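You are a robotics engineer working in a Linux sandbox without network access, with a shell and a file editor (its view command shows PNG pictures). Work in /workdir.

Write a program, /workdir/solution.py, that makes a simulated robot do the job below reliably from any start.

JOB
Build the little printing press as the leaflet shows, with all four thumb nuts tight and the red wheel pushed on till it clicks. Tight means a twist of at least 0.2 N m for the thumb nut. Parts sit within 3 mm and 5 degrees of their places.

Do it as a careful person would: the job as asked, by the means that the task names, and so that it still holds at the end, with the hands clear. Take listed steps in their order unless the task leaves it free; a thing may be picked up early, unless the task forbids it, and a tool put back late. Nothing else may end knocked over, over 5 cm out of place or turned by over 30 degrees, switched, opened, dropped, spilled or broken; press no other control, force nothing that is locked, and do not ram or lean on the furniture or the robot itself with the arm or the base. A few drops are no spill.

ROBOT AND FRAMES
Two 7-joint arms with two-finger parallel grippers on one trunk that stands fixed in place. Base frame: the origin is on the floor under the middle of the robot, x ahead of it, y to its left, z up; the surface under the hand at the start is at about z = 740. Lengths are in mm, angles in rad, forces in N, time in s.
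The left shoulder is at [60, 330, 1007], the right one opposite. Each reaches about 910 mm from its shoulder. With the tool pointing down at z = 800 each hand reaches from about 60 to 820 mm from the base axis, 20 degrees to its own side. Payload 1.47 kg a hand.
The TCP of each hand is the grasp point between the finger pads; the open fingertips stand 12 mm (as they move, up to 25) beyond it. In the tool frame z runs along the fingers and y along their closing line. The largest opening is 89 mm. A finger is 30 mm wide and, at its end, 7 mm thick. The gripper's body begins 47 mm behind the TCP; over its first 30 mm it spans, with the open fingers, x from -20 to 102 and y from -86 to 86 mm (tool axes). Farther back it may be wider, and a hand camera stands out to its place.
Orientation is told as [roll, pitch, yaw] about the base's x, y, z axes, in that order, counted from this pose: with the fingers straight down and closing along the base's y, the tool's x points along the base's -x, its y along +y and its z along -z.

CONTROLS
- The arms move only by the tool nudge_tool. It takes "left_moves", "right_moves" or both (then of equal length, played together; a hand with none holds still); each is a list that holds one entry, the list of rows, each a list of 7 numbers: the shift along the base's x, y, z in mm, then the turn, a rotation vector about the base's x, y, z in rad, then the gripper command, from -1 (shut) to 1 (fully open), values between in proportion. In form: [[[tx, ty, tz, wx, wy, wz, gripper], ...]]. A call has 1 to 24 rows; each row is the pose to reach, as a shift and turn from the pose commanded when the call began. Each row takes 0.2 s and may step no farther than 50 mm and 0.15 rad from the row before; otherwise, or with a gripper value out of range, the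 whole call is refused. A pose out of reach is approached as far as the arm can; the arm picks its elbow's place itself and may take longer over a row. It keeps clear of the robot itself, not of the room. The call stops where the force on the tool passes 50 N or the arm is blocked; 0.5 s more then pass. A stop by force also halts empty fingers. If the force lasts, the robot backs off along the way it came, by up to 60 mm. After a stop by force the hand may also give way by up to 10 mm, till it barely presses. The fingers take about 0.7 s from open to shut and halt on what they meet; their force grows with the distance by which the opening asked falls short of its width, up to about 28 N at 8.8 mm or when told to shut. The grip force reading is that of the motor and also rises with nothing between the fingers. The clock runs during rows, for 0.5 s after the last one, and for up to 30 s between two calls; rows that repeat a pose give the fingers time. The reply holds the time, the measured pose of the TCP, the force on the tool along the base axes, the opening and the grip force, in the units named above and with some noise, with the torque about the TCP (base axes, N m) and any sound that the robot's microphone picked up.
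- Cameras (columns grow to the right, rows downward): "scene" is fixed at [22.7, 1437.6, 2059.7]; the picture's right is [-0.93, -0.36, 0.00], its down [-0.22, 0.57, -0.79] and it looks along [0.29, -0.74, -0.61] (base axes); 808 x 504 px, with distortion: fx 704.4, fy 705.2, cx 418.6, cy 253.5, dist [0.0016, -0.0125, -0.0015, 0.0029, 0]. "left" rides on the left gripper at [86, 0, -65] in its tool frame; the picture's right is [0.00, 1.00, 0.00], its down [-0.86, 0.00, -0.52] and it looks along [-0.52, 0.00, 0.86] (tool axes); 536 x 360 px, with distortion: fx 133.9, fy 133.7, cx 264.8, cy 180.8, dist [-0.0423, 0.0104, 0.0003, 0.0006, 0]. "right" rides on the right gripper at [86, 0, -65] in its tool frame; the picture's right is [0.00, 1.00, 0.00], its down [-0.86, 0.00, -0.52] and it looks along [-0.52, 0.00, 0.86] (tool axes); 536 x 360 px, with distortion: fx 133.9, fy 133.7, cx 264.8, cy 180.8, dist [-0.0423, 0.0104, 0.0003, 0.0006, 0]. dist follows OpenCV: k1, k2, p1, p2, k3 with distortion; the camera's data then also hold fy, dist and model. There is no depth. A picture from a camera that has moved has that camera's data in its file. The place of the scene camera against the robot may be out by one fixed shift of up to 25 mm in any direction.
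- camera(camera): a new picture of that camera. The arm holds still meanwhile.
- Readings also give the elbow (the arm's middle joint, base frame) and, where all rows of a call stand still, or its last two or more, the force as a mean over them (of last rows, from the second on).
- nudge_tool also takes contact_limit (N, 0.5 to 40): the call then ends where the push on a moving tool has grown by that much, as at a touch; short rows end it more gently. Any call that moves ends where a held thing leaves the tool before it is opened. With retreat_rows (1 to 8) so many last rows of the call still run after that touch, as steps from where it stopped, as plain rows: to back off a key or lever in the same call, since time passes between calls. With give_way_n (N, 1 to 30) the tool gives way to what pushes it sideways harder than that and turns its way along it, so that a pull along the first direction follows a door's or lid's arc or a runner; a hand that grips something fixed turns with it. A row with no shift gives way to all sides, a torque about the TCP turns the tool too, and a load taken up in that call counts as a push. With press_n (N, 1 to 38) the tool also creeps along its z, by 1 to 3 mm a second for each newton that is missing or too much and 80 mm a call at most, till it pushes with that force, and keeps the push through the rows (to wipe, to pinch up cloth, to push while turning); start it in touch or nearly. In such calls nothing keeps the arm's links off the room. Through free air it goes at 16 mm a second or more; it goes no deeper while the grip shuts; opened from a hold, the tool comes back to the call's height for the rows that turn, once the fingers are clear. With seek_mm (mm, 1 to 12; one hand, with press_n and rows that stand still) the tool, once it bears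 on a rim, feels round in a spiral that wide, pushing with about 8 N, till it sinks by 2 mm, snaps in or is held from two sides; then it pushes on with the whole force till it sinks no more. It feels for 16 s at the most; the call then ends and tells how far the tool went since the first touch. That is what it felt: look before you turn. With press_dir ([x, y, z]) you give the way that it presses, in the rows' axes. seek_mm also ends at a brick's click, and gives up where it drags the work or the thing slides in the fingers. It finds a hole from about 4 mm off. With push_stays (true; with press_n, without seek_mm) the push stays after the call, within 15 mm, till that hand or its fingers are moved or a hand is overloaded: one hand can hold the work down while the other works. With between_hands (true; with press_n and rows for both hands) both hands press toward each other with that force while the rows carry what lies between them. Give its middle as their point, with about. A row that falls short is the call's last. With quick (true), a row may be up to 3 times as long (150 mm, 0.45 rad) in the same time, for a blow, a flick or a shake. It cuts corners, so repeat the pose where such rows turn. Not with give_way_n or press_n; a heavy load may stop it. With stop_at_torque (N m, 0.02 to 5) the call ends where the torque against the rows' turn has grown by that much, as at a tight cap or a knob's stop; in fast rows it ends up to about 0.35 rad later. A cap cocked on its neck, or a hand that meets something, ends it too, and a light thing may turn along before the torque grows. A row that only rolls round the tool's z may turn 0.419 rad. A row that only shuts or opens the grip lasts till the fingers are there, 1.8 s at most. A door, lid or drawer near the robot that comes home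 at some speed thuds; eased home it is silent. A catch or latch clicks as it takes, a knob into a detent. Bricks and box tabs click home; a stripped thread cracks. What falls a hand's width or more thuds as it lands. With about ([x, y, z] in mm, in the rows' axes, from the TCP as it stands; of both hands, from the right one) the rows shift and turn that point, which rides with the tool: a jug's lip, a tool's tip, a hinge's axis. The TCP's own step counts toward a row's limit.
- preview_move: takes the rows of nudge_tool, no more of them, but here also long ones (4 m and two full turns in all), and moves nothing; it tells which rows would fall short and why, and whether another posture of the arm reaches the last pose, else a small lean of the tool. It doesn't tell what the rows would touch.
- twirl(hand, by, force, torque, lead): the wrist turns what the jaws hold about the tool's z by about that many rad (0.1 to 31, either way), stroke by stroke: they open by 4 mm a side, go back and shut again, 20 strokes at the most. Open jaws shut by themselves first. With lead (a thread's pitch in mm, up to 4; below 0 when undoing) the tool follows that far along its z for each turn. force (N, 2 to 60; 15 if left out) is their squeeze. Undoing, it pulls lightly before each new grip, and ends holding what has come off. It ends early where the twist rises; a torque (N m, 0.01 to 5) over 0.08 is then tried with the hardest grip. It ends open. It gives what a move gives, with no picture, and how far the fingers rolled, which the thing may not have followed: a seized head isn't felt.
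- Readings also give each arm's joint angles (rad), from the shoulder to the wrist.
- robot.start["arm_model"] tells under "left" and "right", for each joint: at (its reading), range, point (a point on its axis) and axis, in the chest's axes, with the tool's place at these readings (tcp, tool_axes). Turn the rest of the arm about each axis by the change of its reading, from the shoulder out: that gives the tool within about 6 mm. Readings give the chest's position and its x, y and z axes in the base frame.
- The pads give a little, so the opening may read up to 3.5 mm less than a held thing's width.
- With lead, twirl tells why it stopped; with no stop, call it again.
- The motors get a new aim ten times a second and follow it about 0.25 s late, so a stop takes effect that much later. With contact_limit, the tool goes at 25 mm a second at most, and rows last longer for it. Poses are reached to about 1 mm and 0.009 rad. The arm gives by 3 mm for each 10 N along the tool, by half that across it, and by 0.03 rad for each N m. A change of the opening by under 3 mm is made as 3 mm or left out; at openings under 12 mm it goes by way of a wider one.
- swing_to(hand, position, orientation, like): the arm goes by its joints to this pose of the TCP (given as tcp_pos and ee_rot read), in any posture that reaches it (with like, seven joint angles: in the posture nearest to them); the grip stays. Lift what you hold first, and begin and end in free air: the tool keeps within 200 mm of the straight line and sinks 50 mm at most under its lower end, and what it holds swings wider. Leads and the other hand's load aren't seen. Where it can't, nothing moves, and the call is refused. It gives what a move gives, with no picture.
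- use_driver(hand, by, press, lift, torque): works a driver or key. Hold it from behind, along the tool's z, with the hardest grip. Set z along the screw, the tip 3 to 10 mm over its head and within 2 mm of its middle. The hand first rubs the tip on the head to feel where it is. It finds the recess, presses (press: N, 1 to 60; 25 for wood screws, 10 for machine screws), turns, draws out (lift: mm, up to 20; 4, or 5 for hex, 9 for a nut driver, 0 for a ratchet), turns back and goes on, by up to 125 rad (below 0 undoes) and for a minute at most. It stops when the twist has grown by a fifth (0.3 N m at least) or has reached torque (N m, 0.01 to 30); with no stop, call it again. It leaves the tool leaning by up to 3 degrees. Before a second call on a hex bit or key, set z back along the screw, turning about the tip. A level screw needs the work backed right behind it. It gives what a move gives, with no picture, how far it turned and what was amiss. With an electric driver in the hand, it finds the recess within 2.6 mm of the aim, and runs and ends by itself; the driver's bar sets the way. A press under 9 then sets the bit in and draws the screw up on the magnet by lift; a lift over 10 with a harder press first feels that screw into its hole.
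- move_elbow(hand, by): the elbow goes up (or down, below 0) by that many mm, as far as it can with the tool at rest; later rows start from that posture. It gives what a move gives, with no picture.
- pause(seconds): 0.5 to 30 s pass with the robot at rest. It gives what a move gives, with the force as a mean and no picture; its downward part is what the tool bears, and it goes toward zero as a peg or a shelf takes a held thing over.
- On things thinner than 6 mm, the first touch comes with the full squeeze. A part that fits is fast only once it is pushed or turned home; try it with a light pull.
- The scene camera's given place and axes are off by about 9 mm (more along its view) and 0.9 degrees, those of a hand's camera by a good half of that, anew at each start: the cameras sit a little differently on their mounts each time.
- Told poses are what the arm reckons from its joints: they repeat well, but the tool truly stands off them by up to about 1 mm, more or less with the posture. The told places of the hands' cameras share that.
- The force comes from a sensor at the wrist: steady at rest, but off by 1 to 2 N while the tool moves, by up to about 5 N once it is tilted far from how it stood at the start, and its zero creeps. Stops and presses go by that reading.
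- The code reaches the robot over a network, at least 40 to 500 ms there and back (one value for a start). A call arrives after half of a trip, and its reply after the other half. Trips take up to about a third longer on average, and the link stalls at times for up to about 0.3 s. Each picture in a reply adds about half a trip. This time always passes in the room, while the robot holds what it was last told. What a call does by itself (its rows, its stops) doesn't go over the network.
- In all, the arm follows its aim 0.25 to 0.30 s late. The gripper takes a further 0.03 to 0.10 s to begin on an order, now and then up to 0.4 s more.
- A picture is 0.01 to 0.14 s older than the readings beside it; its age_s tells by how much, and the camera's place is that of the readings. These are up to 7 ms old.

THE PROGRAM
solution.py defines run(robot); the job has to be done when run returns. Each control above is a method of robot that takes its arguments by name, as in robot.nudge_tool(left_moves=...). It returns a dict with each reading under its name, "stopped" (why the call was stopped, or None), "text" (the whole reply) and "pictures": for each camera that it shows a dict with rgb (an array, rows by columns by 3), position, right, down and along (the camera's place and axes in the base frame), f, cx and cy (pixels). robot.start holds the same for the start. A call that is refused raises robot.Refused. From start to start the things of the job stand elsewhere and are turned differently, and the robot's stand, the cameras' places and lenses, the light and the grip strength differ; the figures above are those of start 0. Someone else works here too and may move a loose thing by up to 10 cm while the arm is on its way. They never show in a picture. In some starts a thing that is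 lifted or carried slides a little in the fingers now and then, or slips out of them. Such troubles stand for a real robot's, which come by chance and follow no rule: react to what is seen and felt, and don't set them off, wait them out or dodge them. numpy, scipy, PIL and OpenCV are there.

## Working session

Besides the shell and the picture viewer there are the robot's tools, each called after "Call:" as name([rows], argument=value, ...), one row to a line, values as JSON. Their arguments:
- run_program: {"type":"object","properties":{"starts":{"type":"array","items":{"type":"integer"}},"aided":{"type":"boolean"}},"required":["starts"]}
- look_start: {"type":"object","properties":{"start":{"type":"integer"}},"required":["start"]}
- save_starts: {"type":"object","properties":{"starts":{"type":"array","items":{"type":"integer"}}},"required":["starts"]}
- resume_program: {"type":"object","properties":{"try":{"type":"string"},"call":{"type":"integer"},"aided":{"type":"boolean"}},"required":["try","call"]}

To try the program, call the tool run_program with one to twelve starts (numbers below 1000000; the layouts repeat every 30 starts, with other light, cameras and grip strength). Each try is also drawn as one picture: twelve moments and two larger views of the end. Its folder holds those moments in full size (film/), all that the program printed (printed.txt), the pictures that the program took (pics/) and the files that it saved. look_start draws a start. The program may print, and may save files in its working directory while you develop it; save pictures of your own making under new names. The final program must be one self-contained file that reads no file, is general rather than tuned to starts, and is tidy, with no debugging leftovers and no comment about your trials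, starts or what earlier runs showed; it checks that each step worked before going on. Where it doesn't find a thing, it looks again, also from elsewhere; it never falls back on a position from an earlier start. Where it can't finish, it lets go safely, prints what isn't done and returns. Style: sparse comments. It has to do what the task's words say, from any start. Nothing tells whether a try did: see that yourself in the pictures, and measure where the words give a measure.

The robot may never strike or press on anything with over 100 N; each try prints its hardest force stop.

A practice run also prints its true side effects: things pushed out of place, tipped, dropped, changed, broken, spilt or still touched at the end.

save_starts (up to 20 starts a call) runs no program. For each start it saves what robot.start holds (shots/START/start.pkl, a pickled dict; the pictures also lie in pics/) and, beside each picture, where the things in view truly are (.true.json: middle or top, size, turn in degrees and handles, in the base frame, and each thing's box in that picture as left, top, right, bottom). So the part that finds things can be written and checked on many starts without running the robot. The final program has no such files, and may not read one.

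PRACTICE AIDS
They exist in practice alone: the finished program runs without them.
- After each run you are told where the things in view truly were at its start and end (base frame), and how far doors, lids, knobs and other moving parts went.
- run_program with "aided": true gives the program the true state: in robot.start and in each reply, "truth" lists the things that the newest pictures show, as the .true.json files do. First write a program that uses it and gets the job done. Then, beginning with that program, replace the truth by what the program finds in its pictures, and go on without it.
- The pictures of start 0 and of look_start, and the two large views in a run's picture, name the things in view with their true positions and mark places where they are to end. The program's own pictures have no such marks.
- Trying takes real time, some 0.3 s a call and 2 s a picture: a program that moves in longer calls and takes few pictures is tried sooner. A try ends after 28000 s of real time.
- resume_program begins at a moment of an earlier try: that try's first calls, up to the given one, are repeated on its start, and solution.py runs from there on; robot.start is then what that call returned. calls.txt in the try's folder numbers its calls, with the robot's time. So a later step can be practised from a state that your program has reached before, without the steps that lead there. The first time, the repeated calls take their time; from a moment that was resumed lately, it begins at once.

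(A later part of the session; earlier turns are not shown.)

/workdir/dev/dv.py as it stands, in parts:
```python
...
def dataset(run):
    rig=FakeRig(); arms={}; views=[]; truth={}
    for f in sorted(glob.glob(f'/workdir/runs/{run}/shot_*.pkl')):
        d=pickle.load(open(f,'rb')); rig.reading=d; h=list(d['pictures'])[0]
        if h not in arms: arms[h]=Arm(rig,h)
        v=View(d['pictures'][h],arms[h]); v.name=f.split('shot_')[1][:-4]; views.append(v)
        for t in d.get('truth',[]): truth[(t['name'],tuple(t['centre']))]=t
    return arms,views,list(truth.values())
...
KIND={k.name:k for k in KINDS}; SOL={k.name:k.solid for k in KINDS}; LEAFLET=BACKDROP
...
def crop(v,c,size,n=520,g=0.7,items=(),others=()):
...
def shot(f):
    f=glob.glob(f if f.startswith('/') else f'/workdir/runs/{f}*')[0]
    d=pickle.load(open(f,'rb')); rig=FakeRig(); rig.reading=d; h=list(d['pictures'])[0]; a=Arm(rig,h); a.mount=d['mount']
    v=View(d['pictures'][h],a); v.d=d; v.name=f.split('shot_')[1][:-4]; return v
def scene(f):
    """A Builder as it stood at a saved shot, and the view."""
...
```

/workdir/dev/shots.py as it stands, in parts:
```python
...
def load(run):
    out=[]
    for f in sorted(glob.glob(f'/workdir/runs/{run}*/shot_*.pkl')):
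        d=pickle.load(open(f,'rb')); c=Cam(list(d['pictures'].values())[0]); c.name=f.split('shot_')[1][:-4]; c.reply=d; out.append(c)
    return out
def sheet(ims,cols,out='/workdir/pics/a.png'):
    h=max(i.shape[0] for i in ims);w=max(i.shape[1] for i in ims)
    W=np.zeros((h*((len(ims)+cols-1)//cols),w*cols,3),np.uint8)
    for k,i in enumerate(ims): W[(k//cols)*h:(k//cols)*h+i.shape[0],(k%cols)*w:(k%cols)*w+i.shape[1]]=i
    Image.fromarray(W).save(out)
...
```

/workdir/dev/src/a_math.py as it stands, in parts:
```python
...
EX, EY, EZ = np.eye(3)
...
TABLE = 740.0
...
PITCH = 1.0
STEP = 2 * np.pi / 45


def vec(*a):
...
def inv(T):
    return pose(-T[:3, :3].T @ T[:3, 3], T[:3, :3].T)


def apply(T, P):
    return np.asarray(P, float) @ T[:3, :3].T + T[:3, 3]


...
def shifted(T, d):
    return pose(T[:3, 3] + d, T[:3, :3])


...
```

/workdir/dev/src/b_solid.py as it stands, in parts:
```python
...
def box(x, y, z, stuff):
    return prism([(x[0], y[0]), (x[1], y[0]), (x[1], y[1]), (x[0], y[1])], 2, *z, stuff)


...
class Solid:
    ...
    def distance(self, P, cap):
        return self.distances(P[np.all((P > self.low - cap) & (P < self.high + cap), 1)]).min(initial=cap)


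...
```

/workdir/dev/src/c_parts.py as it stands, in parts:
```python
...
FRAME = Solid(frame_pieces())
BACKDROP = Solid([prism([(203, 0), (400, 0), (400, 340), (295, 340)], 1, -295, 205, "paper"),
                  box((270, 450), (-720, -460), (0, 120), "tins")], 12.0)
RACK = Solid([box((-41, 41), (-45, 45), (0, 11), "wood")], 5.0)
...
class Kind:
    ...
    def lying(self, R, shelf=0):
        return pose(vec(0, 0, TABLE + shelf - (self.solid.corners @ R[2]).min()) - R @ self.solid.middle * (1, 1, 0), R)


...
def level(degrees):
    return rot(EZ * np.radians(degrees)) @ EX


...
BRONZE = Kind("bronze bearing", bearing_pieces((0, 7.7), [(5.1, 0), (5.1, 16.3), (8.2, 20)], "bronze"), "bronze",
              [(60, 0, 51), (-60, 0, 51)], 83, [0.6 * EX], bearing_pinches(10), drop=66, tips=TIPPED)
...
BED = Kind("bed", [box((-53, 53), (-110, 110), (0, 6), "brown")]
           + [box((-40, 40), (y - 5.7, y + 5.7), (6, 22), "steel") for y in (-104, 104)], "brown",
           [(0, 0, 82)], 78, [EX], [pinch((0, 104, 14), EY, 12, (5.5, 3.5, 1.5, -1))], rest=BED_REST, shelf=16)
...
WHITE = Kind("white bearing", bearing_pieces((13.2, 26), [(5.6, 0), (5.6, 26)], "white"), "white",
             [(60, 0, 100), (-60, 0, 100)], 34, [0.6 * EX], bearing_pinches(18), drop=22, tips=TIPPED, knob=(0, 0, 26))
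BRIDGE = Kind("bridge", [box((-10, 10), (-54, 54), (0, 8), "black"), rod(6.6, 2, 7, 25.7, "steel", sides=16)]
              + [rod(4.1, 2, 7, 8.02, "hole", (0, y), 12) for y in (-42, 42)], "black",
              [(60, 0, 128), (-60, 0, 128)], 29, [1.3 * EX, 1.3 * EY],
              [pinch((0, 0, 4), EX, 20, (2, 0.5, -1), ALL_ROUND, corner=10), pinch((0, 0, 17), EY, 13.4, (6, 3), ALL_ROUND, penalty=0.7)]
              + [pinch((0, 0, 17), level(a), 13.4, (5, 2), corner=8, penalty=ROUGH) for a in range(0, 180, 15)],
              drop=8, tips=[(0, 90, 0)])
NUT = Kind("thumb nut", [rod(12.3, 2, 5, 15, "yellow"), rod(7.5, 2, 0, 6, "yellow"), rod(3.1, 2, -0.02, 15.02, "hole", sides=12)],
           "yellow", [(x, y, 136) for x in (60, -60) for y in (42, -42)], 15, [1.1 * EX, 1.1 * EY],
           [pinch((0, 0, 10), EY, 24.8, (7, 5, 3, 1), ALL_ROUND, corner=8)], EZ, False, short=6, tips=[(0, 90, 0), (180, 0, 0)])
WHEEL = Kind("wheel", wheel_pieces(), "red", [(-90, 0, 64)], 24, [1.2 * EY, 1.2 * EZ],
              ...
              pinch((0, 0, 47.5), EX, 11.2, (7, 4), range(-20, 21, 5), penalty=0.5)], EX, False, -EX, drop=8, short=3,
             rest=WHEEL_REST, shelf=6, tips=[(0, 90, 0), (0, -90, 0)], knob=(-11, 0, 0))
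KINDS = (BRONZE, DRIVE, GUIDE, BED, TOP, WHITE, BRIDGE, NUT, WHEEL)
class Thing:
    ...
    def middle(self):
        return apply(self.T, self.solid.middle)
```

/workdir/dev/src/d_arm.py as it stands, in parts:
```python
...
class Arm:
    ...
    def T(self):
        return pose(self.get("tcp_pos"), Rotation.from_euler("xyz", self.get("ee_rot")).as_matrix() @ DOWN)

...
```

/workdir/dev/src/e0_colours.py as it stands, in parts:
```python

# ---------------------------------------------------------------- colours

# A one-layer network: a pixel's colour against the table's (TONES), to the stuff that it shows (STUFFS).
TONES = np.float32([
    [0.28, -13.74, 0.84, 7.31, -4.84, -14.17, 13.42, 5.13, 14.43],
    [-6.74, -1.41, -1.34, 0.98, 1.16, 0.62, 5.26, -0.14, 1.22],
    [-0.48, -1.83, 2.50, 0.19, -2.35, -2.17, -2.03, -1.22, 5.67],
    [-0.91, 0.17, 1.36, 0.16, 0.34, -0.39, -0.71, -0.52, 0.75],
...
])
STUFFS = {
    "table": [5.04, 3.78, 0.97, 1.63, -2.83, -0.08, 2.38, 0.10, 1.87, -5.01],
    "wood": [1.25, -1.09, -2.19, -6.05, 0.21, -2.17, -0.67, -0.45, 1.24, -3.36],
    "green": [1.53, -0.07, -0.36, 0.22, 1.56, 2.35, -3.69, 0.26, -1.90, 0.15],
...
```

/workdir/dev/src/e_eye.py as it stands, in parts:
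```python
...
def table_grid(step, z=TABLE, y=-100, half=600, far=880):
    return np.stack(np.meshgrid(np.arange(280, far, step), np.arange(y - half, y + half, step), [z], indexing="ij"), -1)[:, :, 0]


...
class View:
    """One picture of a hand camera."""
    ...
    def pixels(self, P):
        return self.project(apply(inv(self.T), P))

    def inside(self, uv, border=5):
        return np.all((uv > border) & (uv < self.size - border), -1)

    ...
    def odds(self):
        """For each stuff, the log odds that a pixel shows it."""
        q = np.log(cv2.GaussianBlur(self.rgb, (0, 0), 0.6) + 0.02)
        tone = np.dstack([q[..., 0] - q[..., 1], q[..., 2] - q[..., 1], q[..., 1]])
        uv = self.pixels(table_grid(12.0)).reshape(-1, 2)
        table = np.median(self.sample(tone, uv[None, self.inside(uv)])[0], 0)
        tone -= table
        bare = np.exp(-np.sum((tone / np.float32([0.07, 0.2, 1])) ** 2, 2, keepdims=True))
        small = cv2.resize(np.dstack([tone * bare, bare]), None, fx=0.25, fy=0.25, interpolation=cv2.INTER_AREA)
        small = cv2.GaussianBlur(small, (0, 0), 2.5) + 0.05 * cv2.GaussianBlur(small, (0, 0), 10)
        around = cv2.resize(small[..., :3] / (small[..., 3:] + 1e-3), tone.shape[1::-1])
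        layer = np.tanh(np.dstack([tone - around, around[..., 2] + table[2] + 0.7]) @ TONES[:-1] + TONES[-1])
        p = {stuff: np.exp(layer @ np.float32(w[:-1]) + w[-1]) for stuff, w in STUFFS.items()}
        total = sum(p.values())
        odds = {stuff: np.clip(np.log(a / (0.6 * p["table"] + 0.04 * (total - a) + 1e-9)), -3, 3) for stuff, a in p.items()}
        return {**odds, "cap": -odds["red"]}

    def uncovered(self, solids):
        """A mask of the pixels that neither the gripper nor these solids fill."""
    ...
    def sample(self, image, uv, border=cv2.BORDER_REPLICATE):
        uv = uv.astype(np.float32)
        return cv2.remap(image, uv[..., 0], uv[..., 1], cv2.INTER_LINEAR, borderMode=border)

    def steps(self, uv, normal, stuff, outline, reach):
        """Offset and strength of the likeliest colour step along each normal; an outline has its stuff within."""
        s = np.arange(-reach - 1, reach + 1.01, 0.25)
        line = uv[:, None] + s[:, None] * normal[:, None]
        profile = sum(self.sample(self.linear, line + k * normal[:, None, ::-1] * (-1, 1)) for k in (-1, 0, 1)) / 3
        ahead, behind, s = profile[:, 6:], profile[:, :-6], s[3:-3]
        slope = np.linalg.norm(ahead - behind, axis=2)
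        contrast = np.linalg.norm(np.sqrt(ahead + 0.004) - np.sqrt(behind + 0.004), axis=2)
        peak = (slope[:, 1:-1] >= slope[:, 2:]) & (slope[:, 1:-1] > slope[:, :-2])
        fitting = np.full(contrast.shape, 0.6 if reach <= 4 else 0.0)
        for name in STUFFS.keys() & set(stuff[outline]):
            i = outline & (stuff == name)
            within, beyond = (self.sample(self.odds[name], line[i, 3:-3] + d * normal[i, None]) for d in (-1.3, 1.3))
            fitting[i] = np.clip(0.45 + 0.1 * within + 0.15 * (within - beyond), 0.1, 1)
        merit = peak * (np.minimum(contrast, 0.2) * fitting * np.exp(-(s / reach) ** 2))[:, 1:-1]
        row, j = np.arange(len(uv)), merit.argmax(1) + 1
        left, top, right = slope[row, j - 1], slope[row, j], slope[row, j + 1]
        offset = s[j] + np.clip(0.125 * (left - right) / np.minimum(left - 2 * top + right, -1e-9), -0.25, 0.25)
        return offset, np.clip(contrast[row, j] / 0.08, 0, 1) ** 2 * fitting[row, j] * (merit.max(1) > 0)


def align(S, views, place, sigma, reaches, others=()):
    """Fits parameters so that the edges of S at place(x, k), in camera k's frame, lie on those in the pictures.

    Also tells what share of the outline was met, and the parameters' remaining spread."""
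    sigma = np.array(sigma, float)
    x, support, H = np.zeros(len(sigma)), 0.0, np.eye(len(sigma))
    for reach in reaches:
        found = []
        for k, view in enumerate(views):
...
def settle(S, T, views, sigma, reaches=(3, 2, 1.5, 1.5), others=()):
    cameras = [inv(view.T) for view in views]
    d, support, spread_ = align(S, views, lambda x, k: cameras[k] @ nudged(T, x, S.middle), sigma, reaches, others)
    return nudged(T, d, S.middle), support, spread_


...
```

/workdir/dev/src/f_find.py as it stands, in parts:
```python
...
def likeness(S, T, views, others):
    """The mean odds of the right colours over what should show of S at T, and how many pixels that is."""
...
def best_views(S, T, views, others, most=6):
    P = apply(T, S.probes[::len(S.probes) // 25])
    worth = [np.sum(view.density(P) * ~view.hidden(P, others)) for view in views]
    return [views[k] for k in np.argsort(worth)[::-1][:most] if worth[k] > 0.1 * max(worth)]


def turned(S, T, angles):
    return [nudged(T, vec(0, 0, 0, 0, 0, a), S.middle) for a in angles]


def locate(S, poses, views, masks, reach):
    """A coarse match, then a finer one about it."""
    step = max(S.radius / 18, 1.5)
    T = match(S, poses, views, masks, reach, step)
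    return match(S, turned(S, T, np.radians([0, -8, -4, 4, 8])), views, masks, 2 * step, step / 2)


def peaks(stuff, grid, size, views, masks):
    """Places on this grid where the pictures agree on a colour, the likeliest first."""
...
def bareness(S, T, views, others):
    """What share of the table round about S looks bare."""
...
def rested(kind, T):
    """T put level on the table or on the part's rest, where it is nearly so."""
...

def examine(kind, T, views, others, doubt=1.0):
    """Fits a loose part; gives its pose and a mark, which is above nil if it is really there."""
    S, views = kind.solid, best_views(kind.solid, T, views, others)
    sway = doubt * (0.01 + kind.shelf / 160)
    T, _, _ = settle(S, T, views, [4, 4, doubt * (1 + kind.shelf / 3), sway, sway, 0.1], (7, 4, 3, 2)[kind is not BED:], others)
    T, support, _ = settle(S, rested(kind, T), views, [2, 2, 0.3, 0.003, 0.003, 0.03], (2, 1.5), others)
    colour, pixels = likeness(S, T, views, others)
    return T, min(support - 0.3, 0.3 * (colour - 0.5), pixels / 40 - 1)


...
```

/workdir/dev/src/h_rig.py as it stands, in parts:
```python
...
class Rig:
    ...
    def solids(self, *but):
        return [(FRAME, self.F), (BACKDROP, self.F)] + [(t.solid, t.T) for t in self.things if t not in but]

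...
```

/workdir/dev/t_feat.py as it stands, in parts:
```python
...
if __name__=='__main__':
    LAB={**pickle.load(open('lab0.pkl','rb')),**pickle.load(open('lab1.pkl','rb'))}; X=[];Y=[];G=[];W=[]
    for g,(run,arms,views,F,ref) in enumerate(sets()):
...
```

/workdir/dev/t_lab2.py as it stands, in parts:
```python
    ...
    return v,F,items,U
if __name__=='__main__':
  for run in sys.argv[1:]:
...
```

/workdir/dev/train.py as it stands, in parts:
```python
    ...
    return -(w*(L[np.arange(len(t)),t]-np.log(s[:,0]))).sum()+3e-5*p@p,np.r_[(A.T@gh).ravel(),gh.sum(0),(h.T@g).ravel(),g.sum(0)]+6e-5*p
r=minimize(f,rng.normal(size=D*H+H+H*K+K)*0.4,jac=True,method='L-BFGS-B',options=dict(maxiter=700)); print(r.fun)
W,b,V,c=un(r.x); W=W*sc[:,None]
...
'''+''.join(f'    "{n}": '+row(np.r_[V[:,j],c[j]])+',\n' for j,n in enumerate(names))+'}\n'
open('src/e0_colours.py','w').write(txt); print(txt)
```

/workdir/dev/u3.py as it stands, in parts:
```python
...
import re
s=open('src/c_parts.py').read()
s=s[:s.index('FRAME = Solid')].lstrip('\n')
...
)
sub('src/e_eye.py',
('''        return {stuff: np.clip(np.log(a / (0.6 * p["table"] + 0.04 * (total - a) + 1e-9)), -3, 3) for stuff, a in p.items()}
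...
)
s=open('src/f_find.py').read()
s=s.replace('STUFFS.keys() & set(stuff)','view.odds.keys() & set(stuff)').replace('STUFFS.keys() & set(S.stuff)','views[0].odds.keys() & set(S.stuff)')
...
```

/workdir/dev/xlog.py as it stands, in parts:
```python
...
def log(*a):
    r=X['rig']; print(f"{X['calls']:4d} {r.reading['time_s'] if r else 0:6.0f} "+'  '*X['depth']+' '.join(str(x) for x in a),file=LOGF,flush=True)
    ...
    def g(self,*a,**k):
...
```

```bash
cd /workdir/dev; export OMP_NUM_THREADS=1 OPENBLAS_NUM_THREADS=1; cat > t_feat2.py <<'E'
from dv import *
def tones(self):
    q = np.log(cv2.GaussianBlur(self.rgb, (0, 0), 0.6) + 0.02)
    tone = np.dstack([q[..., 0] - q[..., 1], q[..., 2] - q[..., 1], q[..., 1]])
    uv = self.pixels(table_grid(12.0)).reshape(-1, 2)
    table = np.median(self.sample(tone, uv[None, self.inside(uv)])[0], 0)
    tone -= table
    bare = np.exp(-np.sum((tone / np.float32([0.07, 0.2, 1])) ** 2, 2, keepdims=True))
    small = cv2.resize(np.dstack([tone * bare, bare]), None, fx=0.25, fy=0.25, interpolation=cv2.INTER_AREA)
    small = cv2.GaussianBlur(small, (0, 0), 2.5) + 0.05 * cv2.GaussianBlur(small, (0, 0), 10)
    around = cv2.resize(small[..., :3] / (small[..., 3:] + 1e-3), tone.shape[1::-1])
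    return np.dstack([tone-around,around[...,2]+table[2]+0.7,around[...,:2],tone*0+table]),table
def labelled():
    CAL=pickle.load(open('cal.pkl','rb')); LAB={**pickle.load(open('lab0.pkl','rb')),**pickle.load(open('lab1.pkl','rb'))}
    for run in [k for k in CAL if isinstance(k,str)]:
        arms,views,truth=dataset(run)
        for h in arms: arms[h].mount=CAL[run,h][1]
        for v in views:
            if (run,v.name) in LAB: yield run,v,LAB[run,v.name]
    for p in sorted(glob.glob('labs/*.pkl')):
        for f,(mount,F,items,lab) in pickle.load(open(p,'rb')).items():
            v=shot(f); v.arm.mount=mount; yield f.split('/')[0],v,lab
if __name__=='__main__':
    X=[];Y=[];G=[];tabs={}
    for run,v,(names,L) in labelled():
        f,table=tones(v); tabs.setdefault(run,[]).append(table); H=min(len(f),len(L)); L=L[:H]; f=f[:H]
        k=cv2.getStructuringElement(cv2.MORPH_CROSS,(3,3)); core=cv2.erode(L,k)==cv2.dilate(L,k)
        for j,n in enumerate(names):
            if n in('','paper','hole','tins','cap'): continue
            m=(L==j)&core
            px=f[m]; px=px[np.random.permutation(len(px))[:600 if n=='table' else 80]]
            if n=='table':
                nearby=cv2.dilate((L!=j).astype(np.uint8)*(L!=names.index('')),np.ones((9,9)))>0
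                p2=f[m&nearby]; px=np.vstack([px[:300],p2[np.random.permutation(len(p2))[:300]]])
            X.append(px); Y+=[n]*len(px); G+=[run]*len(px)
    X=np.vstack(X); Y=np.array(Y); G=np.array(G); pickle.dump((X,Y,G),open('feat2.pkl','wb'))
    for n in np.unique(Y): print(f'{n:8s}',(Y==n).sum(),*[np.percentile(X[Y==n,k],[5,50,95]) for k in range(4)])
    for r,t in tabs.items(): print(r,np.median(t,0),np.percentile(t,2,0),np.percentile(t,98,0))
E
time python t_feat2.py
```

```text
Traceback (most recent call last):
  File "/workdir/dev/t_feat2.py", line 33, in <module>
    nearby=cv2.dilate((L!=j).astype(np.uint8)*(L!=names.index('')),np.ones((9,9)))>0
                                                  ~~~~~~~~~~~^^^^
ValueError: '' is not in list

real	0m9.219s
user	0m7.403s
sys	0m0.683s
```

```bash
cd /workdir/dev; export OMP_NUM_THREADS=1 OPENBLAS_NUM_THREADS=1; sed -i "s/(L!=names.index(''))/(L!=(names+['']).index(''))/" t_feat2.py; time python t_feat2.py
```

```text
black    34965 [-0.23 -0.1   0.21] [-0.45  0.23  0.4 ] [-2.13 -1.15 -0.27] [-0.49  0.05  0.3 ]
bronze   26090 [0.04 0.24 0.44] [-1.88 -1.09 -0.13] [-1.66 -0.72  0.05] [-0.6  -0.01  0.32]
brown    34119 [0.13 0.35 0.46] [-1.14 -0.6   0.02] [-1.39 -0.74 -0.26] [-0.64 -0.1   0.21]
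green    45269 [-1.44 -0.58 -0.01] [-1.18 -0.34  0.17] [-2.04 -0.88 -0.2 ] [-0.53 -0.03  0.28]
hand     48880 [-0.13  0.11  0.33] [-0.92 -0.22  0.25] [-2.82 -1.61  0.16] [-0.68  0.    0.37]
orange   21581 [0.31 0.44 0.59] [-1.76 -0.97 -0.21] [-1.21 -0.38 -0.04] [-0.35  0.05  0.35]
red      32304 [0.36 1.1  1.48] [-0.97 -0.45  0.07] [-1.92 -1.27 -0.44] [-0.55 -0.05  0.29]
rubber   30920 [-0.24  0.12  0.46] [-0.84  0.2   0.69] [-2.89 -2.01 -0.31] [-0.59 -0.06  0.23]
steel    46567 [-0.2  -0.08  0.39] [-0.76  0.18  0.37] [-1.42 -0.21  0.63] [-0.69 -0.11  0.26]
table    365923 [-0.03  0.    0.1 ] [-0.43  0.    0.04] [-0.61 -0.    0.12] [-0.37  0.13  0.43]
white    27536 [-0.17 -0.09  0.08] [-0.33  0.17  0.34] [-0.99  0.1   0.57] [-0.59 -0.01  0.27]
wood     45193 [0.   0.15 0.32] [-1.26 -0.36  0.03] [-1.42 -0.4   0.04] [-0.46 -0.05  0.18]
yellow   37295 [-0.07  0.11  0.24] [-2.05 -1.05  0.08] [-0.81 -0.34  0.37] [-0.29  0.18  0.44]
009_start0 [ 0.2  -0.33 -0.6 ] [ 0.19 -0.33 -0.72] [ 0.21 -0.3  -0.35]
009_start1 [ 0.19 -0.33 -0.49] [ 0.16 -0.36 -0.59] [ 0.22 -0.3  -0.35]
011_start12 [ 0.14 -0.29 -0.52] [ 0.13 -0.31 -0.69] [ 0.15 -0.27 -0.42]
011_start17 [ 0.21 -0.42 -0.61] [ 0.19 -0.46 -0.81] [ 0.23 -0.4  -0.54]
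011_start18 [ 0.19 -0.42 -0.81] [ 0.17 -0.45 -0.98] [ 0.2  -0.36 -0.68]
011_start2 [ 0.15 -0.36 -0.69] [ 0.14 -0.43 -0.85] [ 0.16 -0.33 -0.5 ]
011_start22 [ 0.25 -0.47 -1.16] [ 0.22 -0.55 -1.23] [ 0.26 -0.36 -0.87]
011_start28 [ 0.21 -0.35 -0.66] [ 0.19 -0.41 -0.89] [ 0.22 -0.31 -0.51]
011_start4 [ 0.21 -0.34 -1.02] [ 0.17 -0.44 -1.14] [ 0.26 -0.27 -0.75]
011_start5 [ 0.19 -0.36 -0.78] [ 0.17 -0.38 -0.98] [ 0.21 -0.33 -0.59]
011_start7 [ 0.25 -0.44 -0.77] [ 0.17 -0.49 -0.87] [ 0.27 -0.4  -0.58]
011_start9 [ 0.22 -0.41 -0.95] [ 0.19 -0.48 -1.22] [ 0.25 -0.3  -0.63]
018_start0 [ 0.2  -0.33 -0.68] [ 0.19 -0.39 -1.04] [ 0.22 -0.3  -0.43]
019_start12 [ 0.15 -0.29 -0.49] [ 0.13 -0.33 -0.94] [ 0.16 -0.27 -0.34]
019_start2 [ 0.15 -0.35 -0.65] [ 0.13 -0.65 -1.66] [ 0.17 -0.3  -0.33]
019_start22 [ 0.23 -0.41 -1.1 ] [ 0.2  -0.57 -1.35] [ 0.27 -0.3  -0.62]
019_start9 [ 0.21 -0.36 -0.99] [ 0.18 -0.53 -1.32] [ 0.25 -0.28 -0.42]
020_start33 [ 0.19 -0.42 -0.69] [ 0.18 -0.45 -0.96] [ 0.23 -0.38 -0.62]
020_start46 [ 0.18 -0.39 -0.62] [ 0.17 -0.61 -1.1 ] [ 0.22 -0.35 -0.37]
020_start53 [ 0.2  -0.32 -0.67] [ 0.17 -0.39 -0.93] [ 0.23 -0.28 -0.43]
020_start57 [ 0.16 -0.25 -0.52] [ 0.15 -0.29 -0.76] [ 0.18 -0.24 -0.34]
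real	0m17.527s
user	0m15.148s
sys	0m0.895s
```

```bash
cd /workdir/dev; export OMP_NUM_THREADS=1 OPENBLAS_NUM_THREADS=1; cat > train2.py <<'E'
import numpy as np,pickle,sys,re
from scipy.optimize import minimize
X,Y,G=pickle.load(open('feat2.pkl','rb'))
names=['table','wood','green','red','orange','brown','yellow','bronze','white','steel','black','rubber']
k=np.isin(Y,names); X,Y,G=X[k],Y[k],G[k]; y=np.array([names.index(n) for n in Y]); K=len(names)
SC=np.float32([5,2,1.5,2,15,4,10,5,2]); MU=np.float32([0,0,0,0,0,0,0.2,-0.36,-0.7]); NZ=np.float32([0.008,0.02,0.03,0.1,0,0,0.02,0.04,0.1])
def train(cols,H,use,it=500,n=5000):
    D=len(cols); rng=np.random.default_rng(0); idx=np.concatenate([rng.choice(np.nonzero((y==c)&use)[0],5*n if c==0 else n) for c in range(K)])
    A=((X[idx]+rng.normal(size=(len(idx),9))*NZ-MU)*SC)[:,cols].astype(np.float32); t=y[idx]; w=(1/np.bincount(t)[t]/K).astype(np.float32); O=np.eye(K,dtype=np.float32)[t]
    un=lambda p:(p[:D*H].reshape(D,H),p[D*H:D*H+H],p[D*H+H:-K].reshape(H,K),p[-K:])
    def f(p):
        W,b,V,c=un(p.astype(np.float32)); h=np.tanh(A@W+b); L=h@V+c; L-=L.max(1,keepdims=True); P=np.exp(L); s=P.sum(1,keepdims=True); g=(P/s-O)*w[:,None]; gh=g@V.T*(1-h*h)
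        return -(w*(L[np.arange(len(t)),t]-np.log(s[:,0]))).sum(dtype=float)+2e-5*p@p,np.r_[(A.T@gh).ravel(),gh.sum(0),(h.T@g).ravel(),g.sum(0)]+4e-5*p
    r=minimize(f,rng.normal(size=D*H+H+H*K+K)*0.4,jac=True,method='L-BFGS-B',options=dict(maxiter=it))
    W,b,V,c=un(r.x); W=W*SC[cols,None]; b=b-MU[cols]@W
    return W,b,V,c,r.fun
def test(cols,net,use):
    W,b,V,c,_=net; L=np.tanh(X[use][:,cols]@W+b)@V+c; P=np.exp(L-L.max(1,keepdims=True)); P/=P.sum(1,keepdims=True); t=y[use]
    odds=np.clip(np.log(P/(0.6*P[:,:1]+0.04*(1-P)+1e-9)),-3,3)
    print(cols,len(b),'train',round(net[4],3),'test',round(np.mean([-np.log(P[t==j,j]+1e-4).mean() for j in range(K)]),3),' '.join(f'{names[j][:3]} {odds[t==j,j].mean():.1f}/{odds[t==0,j].mean():.1f}' for j in range(3,K)),flush=True)
if __name__=='__main__':
  if sys.argv[1]=='write':
    cols=eval(sys.argv[2]); W,b,V,c,fun=net=train(cols,int(sys.argv[3]),y>=0,900,7000); test(cols,net,y>=0)
    row=lambda a:'['+', '.join(f'{x:.2f}' for x in a)+']'
    open('src/e0_colours.py','w').write('''

# ---------------------------------------------------------------- colours

# A one-layer network: a pixel's colour against the table's (TONES), to the stuff that it shows (STUFFS).
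TONES = np.float32([
'''+''.join('    '+row(a)+',\n' for a in np.vstack([W,b]))+'''])
STUFFS = {
'''+''.join(f'    "{n}": '+row(np.r_[V[:,j],c[j]])+',\n' for j,n in enumerate(names))+'}\n')
  else:
    held=np.isin(G,['019_start9','011_start9','019_start12','011_start12','020_start46','011_start4'])
    for cols,H in eval(sys.argv[1]): test(cols,train(cols,H,~held,400,3000),held)
E
(python train2.py "[([0,1,2,3],9),([0,1,2,3],14),([0,1,2,3,4,5],12)]" > o0.txt &
python train2.py "[([0,1,2,3,8],12),([0,1,2,3,6,7,8],12),([0,1,2,3,4,5,6,7,8],12)]" > o1.txt; wait); cat o0.txt o1.txt
```

```text
[0, 1, 2, 3] 9 train 0.675 test 0.707 red 2.8/-2.9 ora 2.8/-3.0 bro 2.7/-2.9 yel 2.4/-2.4 bro 2.1/-2.4 whi 1.6/-2.4 ste 1.7/-2.3 bla 2.6/-3.0 rub 2.4/-2.9
[0, 1, 2, 3] 14 train 0.628 test 0.667 red 2.8/-2.9 ora 2.9/-3.0 bro 2.7/-2.8 yel 2.6/-2.6 bro 2.2/-2.6 whi 1.8/-2.5 ste 1.8/-2.3 bla 2.6/-3.0 rub 2.4/-2.9
[0, 1, 2, 3, 4, 5] 12 train 0.581 test 0.63 red 2.8/-2.8 ora 2.9/-3.0 bro 2.7/-2.9 yel 2.6/-2.8 bro 2.2/-2.7 whi 1.8/-2.7 ste 1.7/-2.4 bla 2.7/-3.0 rub 2.5/-2.9
[0, 1, 2, 3, 8] 12 train 0.651 test 0.664 red 2.8/-2.9 ora 2.8/-3.0 bro 2.7/-2.9 yel 2.6/-2.7 bro 2.2/-2.6 whi 1.9/-2.5 ste 1.9/-2.3 bla 2.6/-3.0 rub 2.5/-2.9
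[0, 1, 2, 3, 6, 7, 8] 12 train 0.659 test 0.671 red 2.8/-2.9 ora 2.8/-3.0 bro 2.7/-2.9 yel 2.5/-2.6 bro 2.2/-2.6 whi 1.8/-2.4 ste 2.0/-2.4 bla 2.6/-3.0 rub 2.4/-2.9
[0, 1, 2, 3, 4, 5, 6, 7, 8] 12 train 0.564 test 0.6 red 2.8/-2.8 ora 2.8/-3.0 bro 2.7/-2.9 yel 2.5/-2.6 bro 2.3/-2.7 whi 2.1/-2.6 ste 2.0/-2.3 bla 2.7/-3.0 rub 2.5/-2.9
```

```bash
cd /workdir/dev; export OMP_NUM_THREADS=1 OPENBLAS_NUM_THREADS=1; python train2.py write "[0,1,2,4,5,3]" 11
python - <<'E'
p='src/e_eye.py'; s=open(p).read()
s=s.replace('''        table = np.median(self.sample(tone, uv[None, self.inside(uv)])[0], 0)
''','''        samples = self.sample(tone, uv[None, self.inside(uv)])[0]
        table = np.median(samples[np.argsort(np.abs(samples[:, :2] - PINE) @ (2, 1))[:int(0.7 * len(samples))]], 0)
''')
s=s.replace("np.dstack([tone - around, around[..., 2] + table[2] + 0.7]) @ TONES[:-1]","np.dstack([tone - around, around + np.float32([0, 0, table[2] + 0.7])]) @ TONES[:-1]")
open(p,'w').write(s)
p='src/a_math.py'; s=open(p).read()
s=s.replace("STEP = 2 * np.pi / 45\n","STEP = 2 * np.pi / 45\nPINE = (0.2, -0.36)\n")
open(p,'w').write(s)
E
cat > t_sup.py <<'E'
from dv import *
rng=np.random.default_rng(0); R={}
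for p in sorted(glob.glob('labs/*.pkl')):
    for f,(mount,F,items,lab) in pickle.load(open(p,'rb')).items():
        if not('take' in f or 'search' in f or 'drop' in f): continue
        v=shot(f); v.arm.mount=mount; base=[(FRAME,F),(BACKDROP,F)]
        for j,(n,T) in enumerate(items):
            k=KIND[n]; m=apply(T,k.solid.middle)
            if np.linalg.norm(m-v.T[:3,3])>190+k.solid.radius or m[2]>805: continue
            o=base+[(SOL[a],M) for i,(a,M) in enumerate(items) if i!=j]
            T2,sup,_=settle(k.solid,T,[v],[2,2,0.3,0.003,0.003,0.03],(2,1.5),o); col,px=likeness(k.solid,T2,[v],o)
            if px<150: continue
            a=rng.uniform(0,6.28); T3,sup3,_=settle(k.solid,shifted(T,level(np.degrees(a))*10),[v],[2,2,0.3,0.003,0.003,0.03],(2,1.5),o); col3,_=likeness(k.solid,T3,[v],o)
            R.setdefault(n,[]).append((sup,col,sup3,col3,f[4:11]))
for n,r in R.items():
    a=np.array([x[:4] for x in r]); print(f'{n:15s}',len(r),'sup',np.percentile(a[:,0],[0,10,50]),'col',np.percentile(a[:,1],[0,10,50]),'| off: sup',np.percentile(a[:,2],[50,90,100]),'col',np.percentile(a[:,3],[50,90]))
for run in sorted({x[4] for r in R.values() for x in r}): print(run,np.percentile([x[0] for r in R.values() for x in r if x[4]==run],[10,50]),np.percentile([x[2] for r in R.values() for x in r if x[4]==run],[50,90]))
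E
python t_sup.py
```

```text
[0, 1, 2, 4, 5, 3] 11 train 0.621 test 0.583 red 2.8/-2.9 ora 2.9/-3.0 bro 2.7/-2.9 yel 2.5/-2.7 bro 2.2/-2.6 whi 2.4/-2.3 ste 1.9/-2.4 bla 2.7/-3.0 rub 2.7/-2.9
bronze bearing  14 sup [0.39 0.46 0.66] col [1.38 2.15 2.41] | off: sup [0.12 0.19 0.42] col [0.66 1.69]
thumb nut       53 sup [0.14 0.32 0.67] col [1.58 2.13 2.71] | off: sup [0.1  0.15 0.32] col [0.32 1.16]
bed             11 sup [0.3  0.43 0.55] col [1.99 2.14 2.77] | off: sup [0.21 0.4  0.46] col [2.32 2.79]
drive roller    37 sup [0.3  0.36 0.52] col [-0.07  0.48  1.73] | off: sup [0.17 0.26 0.43] col [0.83 1.93]
top roller      33 sup [0.3  0.4  0.56] col [1.28 2.14 2.59] | off: sup [0.1  0.42 0.49] col [1.86 2.26]
guide roller    41 sup [0.35 0.48 0.65] col [2.36 2.52 2.68] | off: sup [0.26 0.44 0.5 ] col [1.55 2.02]
bridge          38 sup [0.2  0.54 0.68] col [-0.11  1.81  2.37] | off: sup [0.12 0.47 0.53] col [0.71 1.78]
white bearing   22 sup [0.25 0.53 0.66] col [0.92 1.88 2.8 ] | off: sup [0.12 0.2  0.25] col [1.17 2.29]
wheel           27 sup [0.25 0.31 0.44] col [1.31 1.61 2.6 ] | off: sup [0.15 0.25 0.37] col [1.25 2.27]
start0/ [0.44 0.62] [0.14 0.29]
start12 [0.48 0.67] [0.12 0.29]
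start2/ [0.32 0.55] [0.18 0.44]
start22 [0.26 0.46] [0.09 0.28]
start33 [0.55 0.71] [0.09 0.14]
start46 [0.39 0.59] [0.19 0.4 ]
start53 [0.45 0.65] [0.18 0.44]
start57 [0.48 0.66] [0.13 0.21]
start9/ [0.33 0.56] [0.11 0.31]
```

```bash
cd /workdir/dev; export OMP_NUM_THREADS=1 OPENBLAS_NUM_THREADS=1; cat > t_sup.py <<'E'
from dv import *
import inspect,textwrap
src=open('src/e_eye.py').read(); a=src.index('    def steps('); b=src.index('def align(')
base_src=textwrap.dedent(src[a:b])
cases=[]
for p in sorted(glob.glob('labs/*.pkl')):
    for f,(mount,F,items,lab) in pickle.load(open(p,'rb')).items():
        if not('take' in f or 'search' in f or 'drop' in f or 'set_in' in f): continue
        v=shot(f); v.arm.mount=mount; base=[(FRAME,F),(BACKDROP,F)]; v.d=None
        for j,(n,T) in enumerate(items):
            k=KIND[n]; m=apply(T,k.solid.middle)
            if np.linalg.norm(m-v.T[:3,3])>190 or 805<m[2] and np.linalg.norm(m-v.tool[:3,3])>30 or k not in(NUT,BRONZE,WHITE,BRIDGE): continue
            o=base+[(SOL[a],M) for i,(a,M) in enumerate(items) if i!=j]
            if likeness(k.solid,T,[v],o)[1]>150: cases.append((f,k,T,v,o))
cases=cases[::2]; print(len(cases))
def run(name,subs):
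    s=base_src
    for x,y in subs: assert x in s,x; s=s.replace(x,y)
    g=dict(globals()); exec(s,g); View.steps=g['steps']; rng=np.random.default_rng(0); R=[]
    for f,k,T,v,o in cases:
        d=rng.uniform(0,360)
        T2,sup,_=settle(k.solid,shifted(T,level(d)*2),[v],[3,3,0.3,0.003,0.003,0.03],(3,2,1.5),o)
        T3,sup3,_=settle(k.solid,shifted(T,level(d)*10),[v],[2,2,0.3,0.003,0.003,0.03],(2,1.5),o)
        R.append((sup,sup3,np.linalg.norm((T2-T)[:2,3]),k is not BRIDGE))
    R=np.array(R); S=R[R[:,3]>0]
    print(name,'sup',np.percentile(R[:,0],[2,10,50]),'off',np.percentile(S[:,1],[50,90,98]),'err',np.percentile(R[:,2],[50,90,98]),flush=True)
C='np.linalg.norm(np.sqrt(ahead + 0.004) - np.sqrt(behind + 0.004), axis=2)'
run('base',[])
for c,kk in ((0.04,0.2),(0.015,0.2),(0.015,0.3)):
    run(f'log{c},{kk}',[(C,f'{kk}*np.linalg.norm(np.log((ahead + {c}) / (behind + {c})), axis=2)')])
run('low',[('/ 0.08','/ 0.05')])
run('low+fit',[('/ 0.08','/ 0.05'),('0.45 + 0.1 * within + 0.15 * (within - beyond), 0.1','0.45 + 0.15 * within + 0.1 * (within - beyond), 0.05')])
E
python t_sup.py
```

```text
82
base sup [0.16 0.37 0.65] off [0.12 0.24 0.37] err [0.08 0.29 3.21]
log0.04,0.2 sup [0.15 0.36 0.63] off [0.11 0.24 0.36] err [0.08 0.28 3.21]
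log0.015,0.2 sup [0.22 0.43 0.66] off [0.14 0.28 0.38] err [0.08 0.38 2.45]
log0.015,0.3 sup [0.28 0.44 0.69] off [0.17 0.32 0.41] err [0.08 0.69 2.67]
low sup [0.25 0.45 0.68] off [0.15 0.29 0.4 ] err [0.08 0.33 2.74]
low+fit sup [0.25 0.42 0.68] off [0.15 0.32 0.4 ] err [0.08 0.34 3.22]
```

```bash
cd /workdir/dev; export OMP_NUM_THREADS=1 OPENBLAS_NUM_THREADS=1
python - <<'E'
p='src/e_eye.py'; s=open(p).read()
s=s.replace("contrast = np.linalg.norm(np.sqrt(ahead + 0.004) - np.sqrt(behind + 0.004), axis=2)","contrast = np.linalg.norm(np.log((ahead + 0.015) / (behind + 0.015)), axis=2)")
s=s.replace("np.minimum(contrast, 0.2)","np.minimum(contrast, 1)").replace("contrast[row, j] / 0.08","contrast[row, j] / 0.4")
open(p,'w').write(s)
p='src/c_parts.py'; s=open(p).read()
s=s.replace('''box((270, 450), (-720, -460), (0, 120), "tins")], 12.0)''','''box((270, 450), (-720, -460), (0, 120), "tins"), box((200, 350), (440, 620), (0, 20), "paper")], 12.0)''')
s=s.replace("tips=[(0, 90, 0), (180, 0, 0)])","tips=[(0, 44, 0), (0, 90, 0), (180, 0, 0)])")
s=s.replace("tips=[(0, 90, 0), (0, -90, 0)]","tips=[(0, a, 0) for a in (90, -90, 66, -66)]")
s=s.replace("drop=8, tips=[(0, 90, 0)])","drop=8, tips=[(0, 90, 0), (0, 101, 0), (159, 0, 0)])")
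open(p,'w').write(s)
p='src/f_find.py'; s=open(p).read()
a=s.index('def examine(')
s=s[:a]+'''class Find:
    """A part fitted to the pictures. Its mark is above nil if it is really there; its score ranks it among rivals."""

    def __init__(self, kind, T, views, others, doubt=1.0):
        S, self.views = kind.solid, best_views(kind.solid, T, views, others)
        sway = doubt * (0.01 + kind.shelf / 160)
        sigma = [4, 4, doubt * (1 + kind.shelf / 3), sway, sway, 0.1]
        T, _, _ = settle(S, T, self.views, sigma, (7, 4, 3, 2)[kind is not BED:], others)
        self.T, self.support, _ = settle(S, rested(kind, T), self.views, [2, 2, 0.3, 0.003, 0.003, 0.03], (2, 1.5), others)
        self.colour, pixels = likeness(S, self.T, self.views, others)
        self.score = self.support + 0.2 * self.colour
        self.mark = min(self.support - 0.2, self.score - 0.55, pixels / 40 - 1)


def identify(kind, place, views, masks, others, tipped):
    """The best fit of a part near this place, however it is turned; with `tipped`, however it lies."""
    S, finds = kind.solid, []
    for k, R in enumerate([np.eye(3)] + kind.tips * tipped):
        T = shifted(kind.lying(R, kind.shelf * (k == 0)), place * (1, 1, 0))
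        near = best_views(S, T, views, others)
        span = 1 if kind is NUT and abs(R[2, 2]) > 0.9 else 180
        for flip in (0, 180)[:1 + (span > 1 and (k > 0 or not kind.flips))] if near else ():
            yaws = np.radians(np.arange(0, span, 12) + flip - 84)
            rough = locate(S, turned(S, T, yaws), near, [masks[view] for view in near], max(0.8 * S.radius, 14))
            finds.append(Find(kind, rough, views, others))
            finds[-1].score -= 0.02 * (k > 0 or flip > 0)
    finds.sort(key=lambda find: -find.score)
    for find in finds[:2] if tipped and len(views) > 1 else ():
        finds.append(Find(kind, find.T, views, others, 25 if kind.rest is None else 2))
        finds[-1].score -= 0.06
    return max(finds, key=lambda find: find.score, default=None)


def discover(kind, wanted, views, others, grid, tipped):
    """The likeliest parts of this kind over this grid."""
    S, found, others = kind.solid, [], list(others)
    masks = {view: view.uncovered(others) for view in views}
    height = kind.lying(np.eye(3), kind.shelf)[2, 3] + S.middle[2] - TABLE
    grid = grid + EZ * (min(height, 30) if tipped else height)

    def vacant(p, margin):
        return all(B.distance(apply(inv(TB), p[None]), 20) > margin for B, TB in others)

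    places = (p for p in peaks(kind.stuff, grid, max(kind.width, 20), views, masks.values()) if vacant(p, 4))
    for place in itertools.islice(places, wanted + 4):
        find = identify(kind, place, views, masks, others, tipped)
        if find:
            find.mark -= max(0, 0.6 - bareness(S, find.T, find.views, others))
            if find.mark > 0 and vacant(apply(find.T, S.middle), 0):
                found.append(find)
                others.append((S, find.T))
                masks.update({view: mask * view.uncovered([(S, find.T)]) for view, mask in masks.items()})
        if sum(find.mark > 0.28 for find in found) >= wanted:
            break
    return sorted(found, key=lambda find: -find.mark)[:wanted]
'''
open(p,'w').write(s)
E
cat > t_drop.py <<'E'
from dv import *
import re
ims=[]
for run in sys.argv[1:]:
    L=open(f'/workdir/runs/{run}/log.txt').read(); known=[]
    for m in re.finditer(r'(\d+) +\d+ drop (.*) \[(.*)\] h',L):
        n,kind,p=int(m[1]),KIND[m[2]],np.array(m[3].split(),float)
        fs=[f for f in sorted(glob.glob(f'/workdir/runs/{run}/shot_*')) if int(f.split('shot_')[1][:4])>n][:3]; fs=[f for f in fs if 'drop' in f]
        if not fs: continue
        B,a,_=scene(fs[0].split('runs/')[1]); views=[shot(f) for f in fs]; t0=time.time()
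        others=B.solids()+known; grid=table_grid(3.0,TABLE,p[1],250,min(p[0]+250,B.F[0,3]+290))
        r=discover(kind,1,views,others,grid,True)
        if r:
            f=r[0]; c=apply(f.T,kind.solid.middle); known.append((kind.solid,f.T))
            print(len(ims),run[4:],kind.name,len(views),(c-p).round(),'up',f.T[2,:3].round(2),'sup %.2f col %.1f mark %.2f'%(f.support,f.colour,f.mark),round(time.time()-t0,1),'s')
            im=crop(f.views[0],c,kind.solid.radius*3,180,0.6,[(kind.solid,f.T)],others)
        else:
            print(len(ims),run[4:],kind.name,len(views),'NONE'); im=crop(views[0],p,300,180,0.6)
        cv2.putText(im,str(len(ims)),(2,14),0,0.5,(0,0,255),2); ims.append(im)
sheet(ims,7,'/workdir/pics/%s.png'%('a' if 'start33' in sys.argv[1] else 'b'))
E
(python t_drop.py 020_start33 020_start46 > o0.txt 2>&1 & python t_drop.py 020_start53 020_start57 > o1.txt 2>&1; wait); cat o0.txt o1.txt
```

```text
0 start33 thumb nut 3 [-3. 14.  5.] up [-1.  0.  0.] sup 0.80 col 1.7 mark 0.59 1.0 s
1 start33 thumb nut 3 [-11. -38.   0.] up [ 0. -0. -1.] sup 0.83 col 2.5 mark 0.63 1.5 s
2 start33 thumb nut 3 [11. 36. -0.] up [ 0. -0. -1.] sup 0.82 col 2.3 mark 0.62 1.0 s
3 start33 bronze bearing 3 [-18.  -4.  -0.] up [ 0. -0.  1.] sup 0.74 col 2.6 mark 0.54 1.3 s
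4 start33 bronze bearing 3 [17. 28. -0.] up [-0. -0. -1.] sup 0.55 col 1.7 mark 0.34 2.1 s
5 start33 white bearing 2 [ 39. -76.  -3.] up [-0.99 -0.13  0.03] sup 0.62 col 2.8 mark 0.42 1.2 s
6 start46 thumb nut 3 [-22. -26.   0.] up [ 0. -0. -1.] sup 0.75 col 2.8 mark 0.55 0.9 s
7 start46 thumb nut 3 [-12.  37.   1.] up [ 0.  0. -1.] sup 0.82 col 2.5 mark 0.62 0.8 s
8 start46 thumb nut 3 [ 2. 10.  3.] up [-0.69 -0.    0.72] sup 0.63 col 2.2 mark 0.43 0.8 s
9 start46 thumb nut 3 [ 42. -11.   1.] up [ 0.  0. -1.] sup 0.66 col 2.3 mark 0.46 1.0 s
10 start46 bronze bearing 3 [-8.  2. -0.] up [ 0. -0.  1.] sup 0.66 col 2.4 mark 0.46 1.3 s
11 start46 bronze bearing 3 [ -4. -21.  -0.] up [-0.  0.  1.] sup 0.66 col 2.5 mark 0.46 1.3 s
12 start46 white bearing 3 [88. 19. -4.] up [-1. -0.  0.] sup 0.59 col 2.7 mark 0.39 1.2 s
13 start46 white bearing 3 [ -0. -27.  -4.] up [-1. -0. -0.] sup 0.71 col 2.9 mark 0.51 1.4 s
14 start46 bridge 3 [-8.  9. -0.] up [-0. -0.  1.] sup 0.72 col 2.3 mark 0.52 1.8 s
15 start46 bridge 3 [-31.  64.  -0.] up [0. 0. 1.] sup 0.71 col 2.3 mark 0.51 1.6 s
16 start46 top roller 3 [-7. -5. -0.] up [ 0. -0.  1.] sup 0.73 col 2.5 mark 0.53 0.5 s
17 start46 guide roller 3 [-2. -5.  0.] up [-0. -0.  1.] sup 0.55 col 2.6 mark 0.35 0.3 s
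18 start46 guide roller 3 [ 5. -1.  0.] up [ 0. -0.  1.] sup 0.53 col 2.6 mark 0.33 0.5 s
19 start46 drive roller 3 [-19.  -9.   0.] up [ 0. -0.  1.] sup 0.58 col 2.2 mark 0.38 0.8 s
20 start46 bed 3 [17. 41.  3.] up [0. 0. 1.] sup 0.62 col 2.8 mark 0.42 0.6 s
0 start53 thumb nut 3 [-212.   76.    1.] up [0. 0. 1.] sup 0.76 col 2.7 mark 0.56 1.0 s
1 start53 thumb nut 3 [ 8. -0. -1.] up [0. 0. 1.] sup 0.81 col 2.8 mark 0.61 1.1 s
2 start53 bronze bearing 3 [ 7. -4. -0.] up [ 0. -0.  1.] sup 0.72 col 2.3 mark 0.52 2.0 s
3 start53 white bearing 3 [ 14. -10.  -5.] up [-1.    0.09 -0.02] sup 0.62 col 2.9 mark 0.42 1.3 s
4 start53 white bearing 3 [ -4. -33.  -3.] up [-1. -0.  0.] sup 0.58 col 2.8 mark 0.38 1.2 s
5 start53 bridge 3 [ 11. -15.  -1.] up [ 0. -0.  1.] sup 0.76 col 2.5 mark 0.56 1.8 s
6 start53 bridge 3 [-17.  22.  -3.] up [-1.  0.  0.] sup 0.81 col 2.3 mark 0.61 1.5 s
7 start53 wheel 3 [ 21.  11. -31.] up [-0.91  0.    0.41] sup 0.60 col 2.7 mark 0.40 8.1 s
8 start53 top roller 3 [ 2. -3. -0.] up [ 0. -0.  1.] sup 0.83 col 2.7 mark 0.63 0.5 s
9 start53 guide roller 3 [0. 1. 0.] up [-0. -0.  1.] sup 0.59 col 2.7 mark 0.39 0.4 s
10 start53 drive roller 3 [ 4. 12.  6.] up [-0.01 -0.01  1.  ] sup 0.57 col 2.1 mark 0.37 0.7 s
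11 start53 bed 3 [38. 11. -2.] up [-0.16  0.05  0.99] sup 0.73 col 2.8 mark 0.53 0.5 s
12 start57 thumb nut 3 [-43. -19.  -1.] up [-0. -0. -1.] sup 0.85 col 2.7 mark 0.65 0.7 s
13 start57 thumb nut 3 [-113.    7.    0.] up [-0. -0. -1.] sup 0.76 col 2.8 mark 0.56 1.1 s
14 start57 thumb nut 3 [-66. -32.  -1.] up [-0. -0.  1.] sup 0.63 col 2.6 mark 0.43 1.3 s
15 start57 thumb nut 3 [ 8. 28.  1.] up [ 0.  0. -1.] sup 0.81 col 2.4 mark 0.61 1.0 s
16 start57 bronze bearing 3 [-68.  61.   2.] up [-0.96  0.29  0.02] sup 0.62 col 1.7 mark 0.41 1.8 s
17 start57 bronze bearing 3 [16. 11. -0.] up [-0. -0.  1.] sup 0.65 col 2.4 mark 0.45 1.3 s
18 start57 white bearing 3 [-2. 46. -4.] up [-1.    0.    0.08] sup 0.75 col 2.9 mark 0.55 1.4 s
19 start57 white bearing 3 [17. 32. -4.] up [-1. -0. -0.] sup 0.63 col 2.9 mark 0.43 1.5 s
20 start57 top roller 3 [-1.  0.  1.] up [0. 0. 1.] sup 0.75 col 2.6 mark 0.55 0.5 s
21 start57 guide roller 3 [-32.   5.   0.] up [-0.  0.  1.] sup 0.40 col 2.6 mark 0.20 0.4 s
22 start57 guide roller 3 [-1. -2. -0.] up [0. 0. 1.] sup 0.35 col 2.6 mark 0.15 1.2 s
23 start57 drive roller 3 [ 5. -2. -0.] up [ 0. -0.  1.] sup 0.47 col 2.3 mark 0.27 1.0 s
24 start57 bed 3 [-2. -3. -2.] up [0.02 0.13 0.99] sup 0.73 col 2.8 mark 0.53 0.7 s
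```

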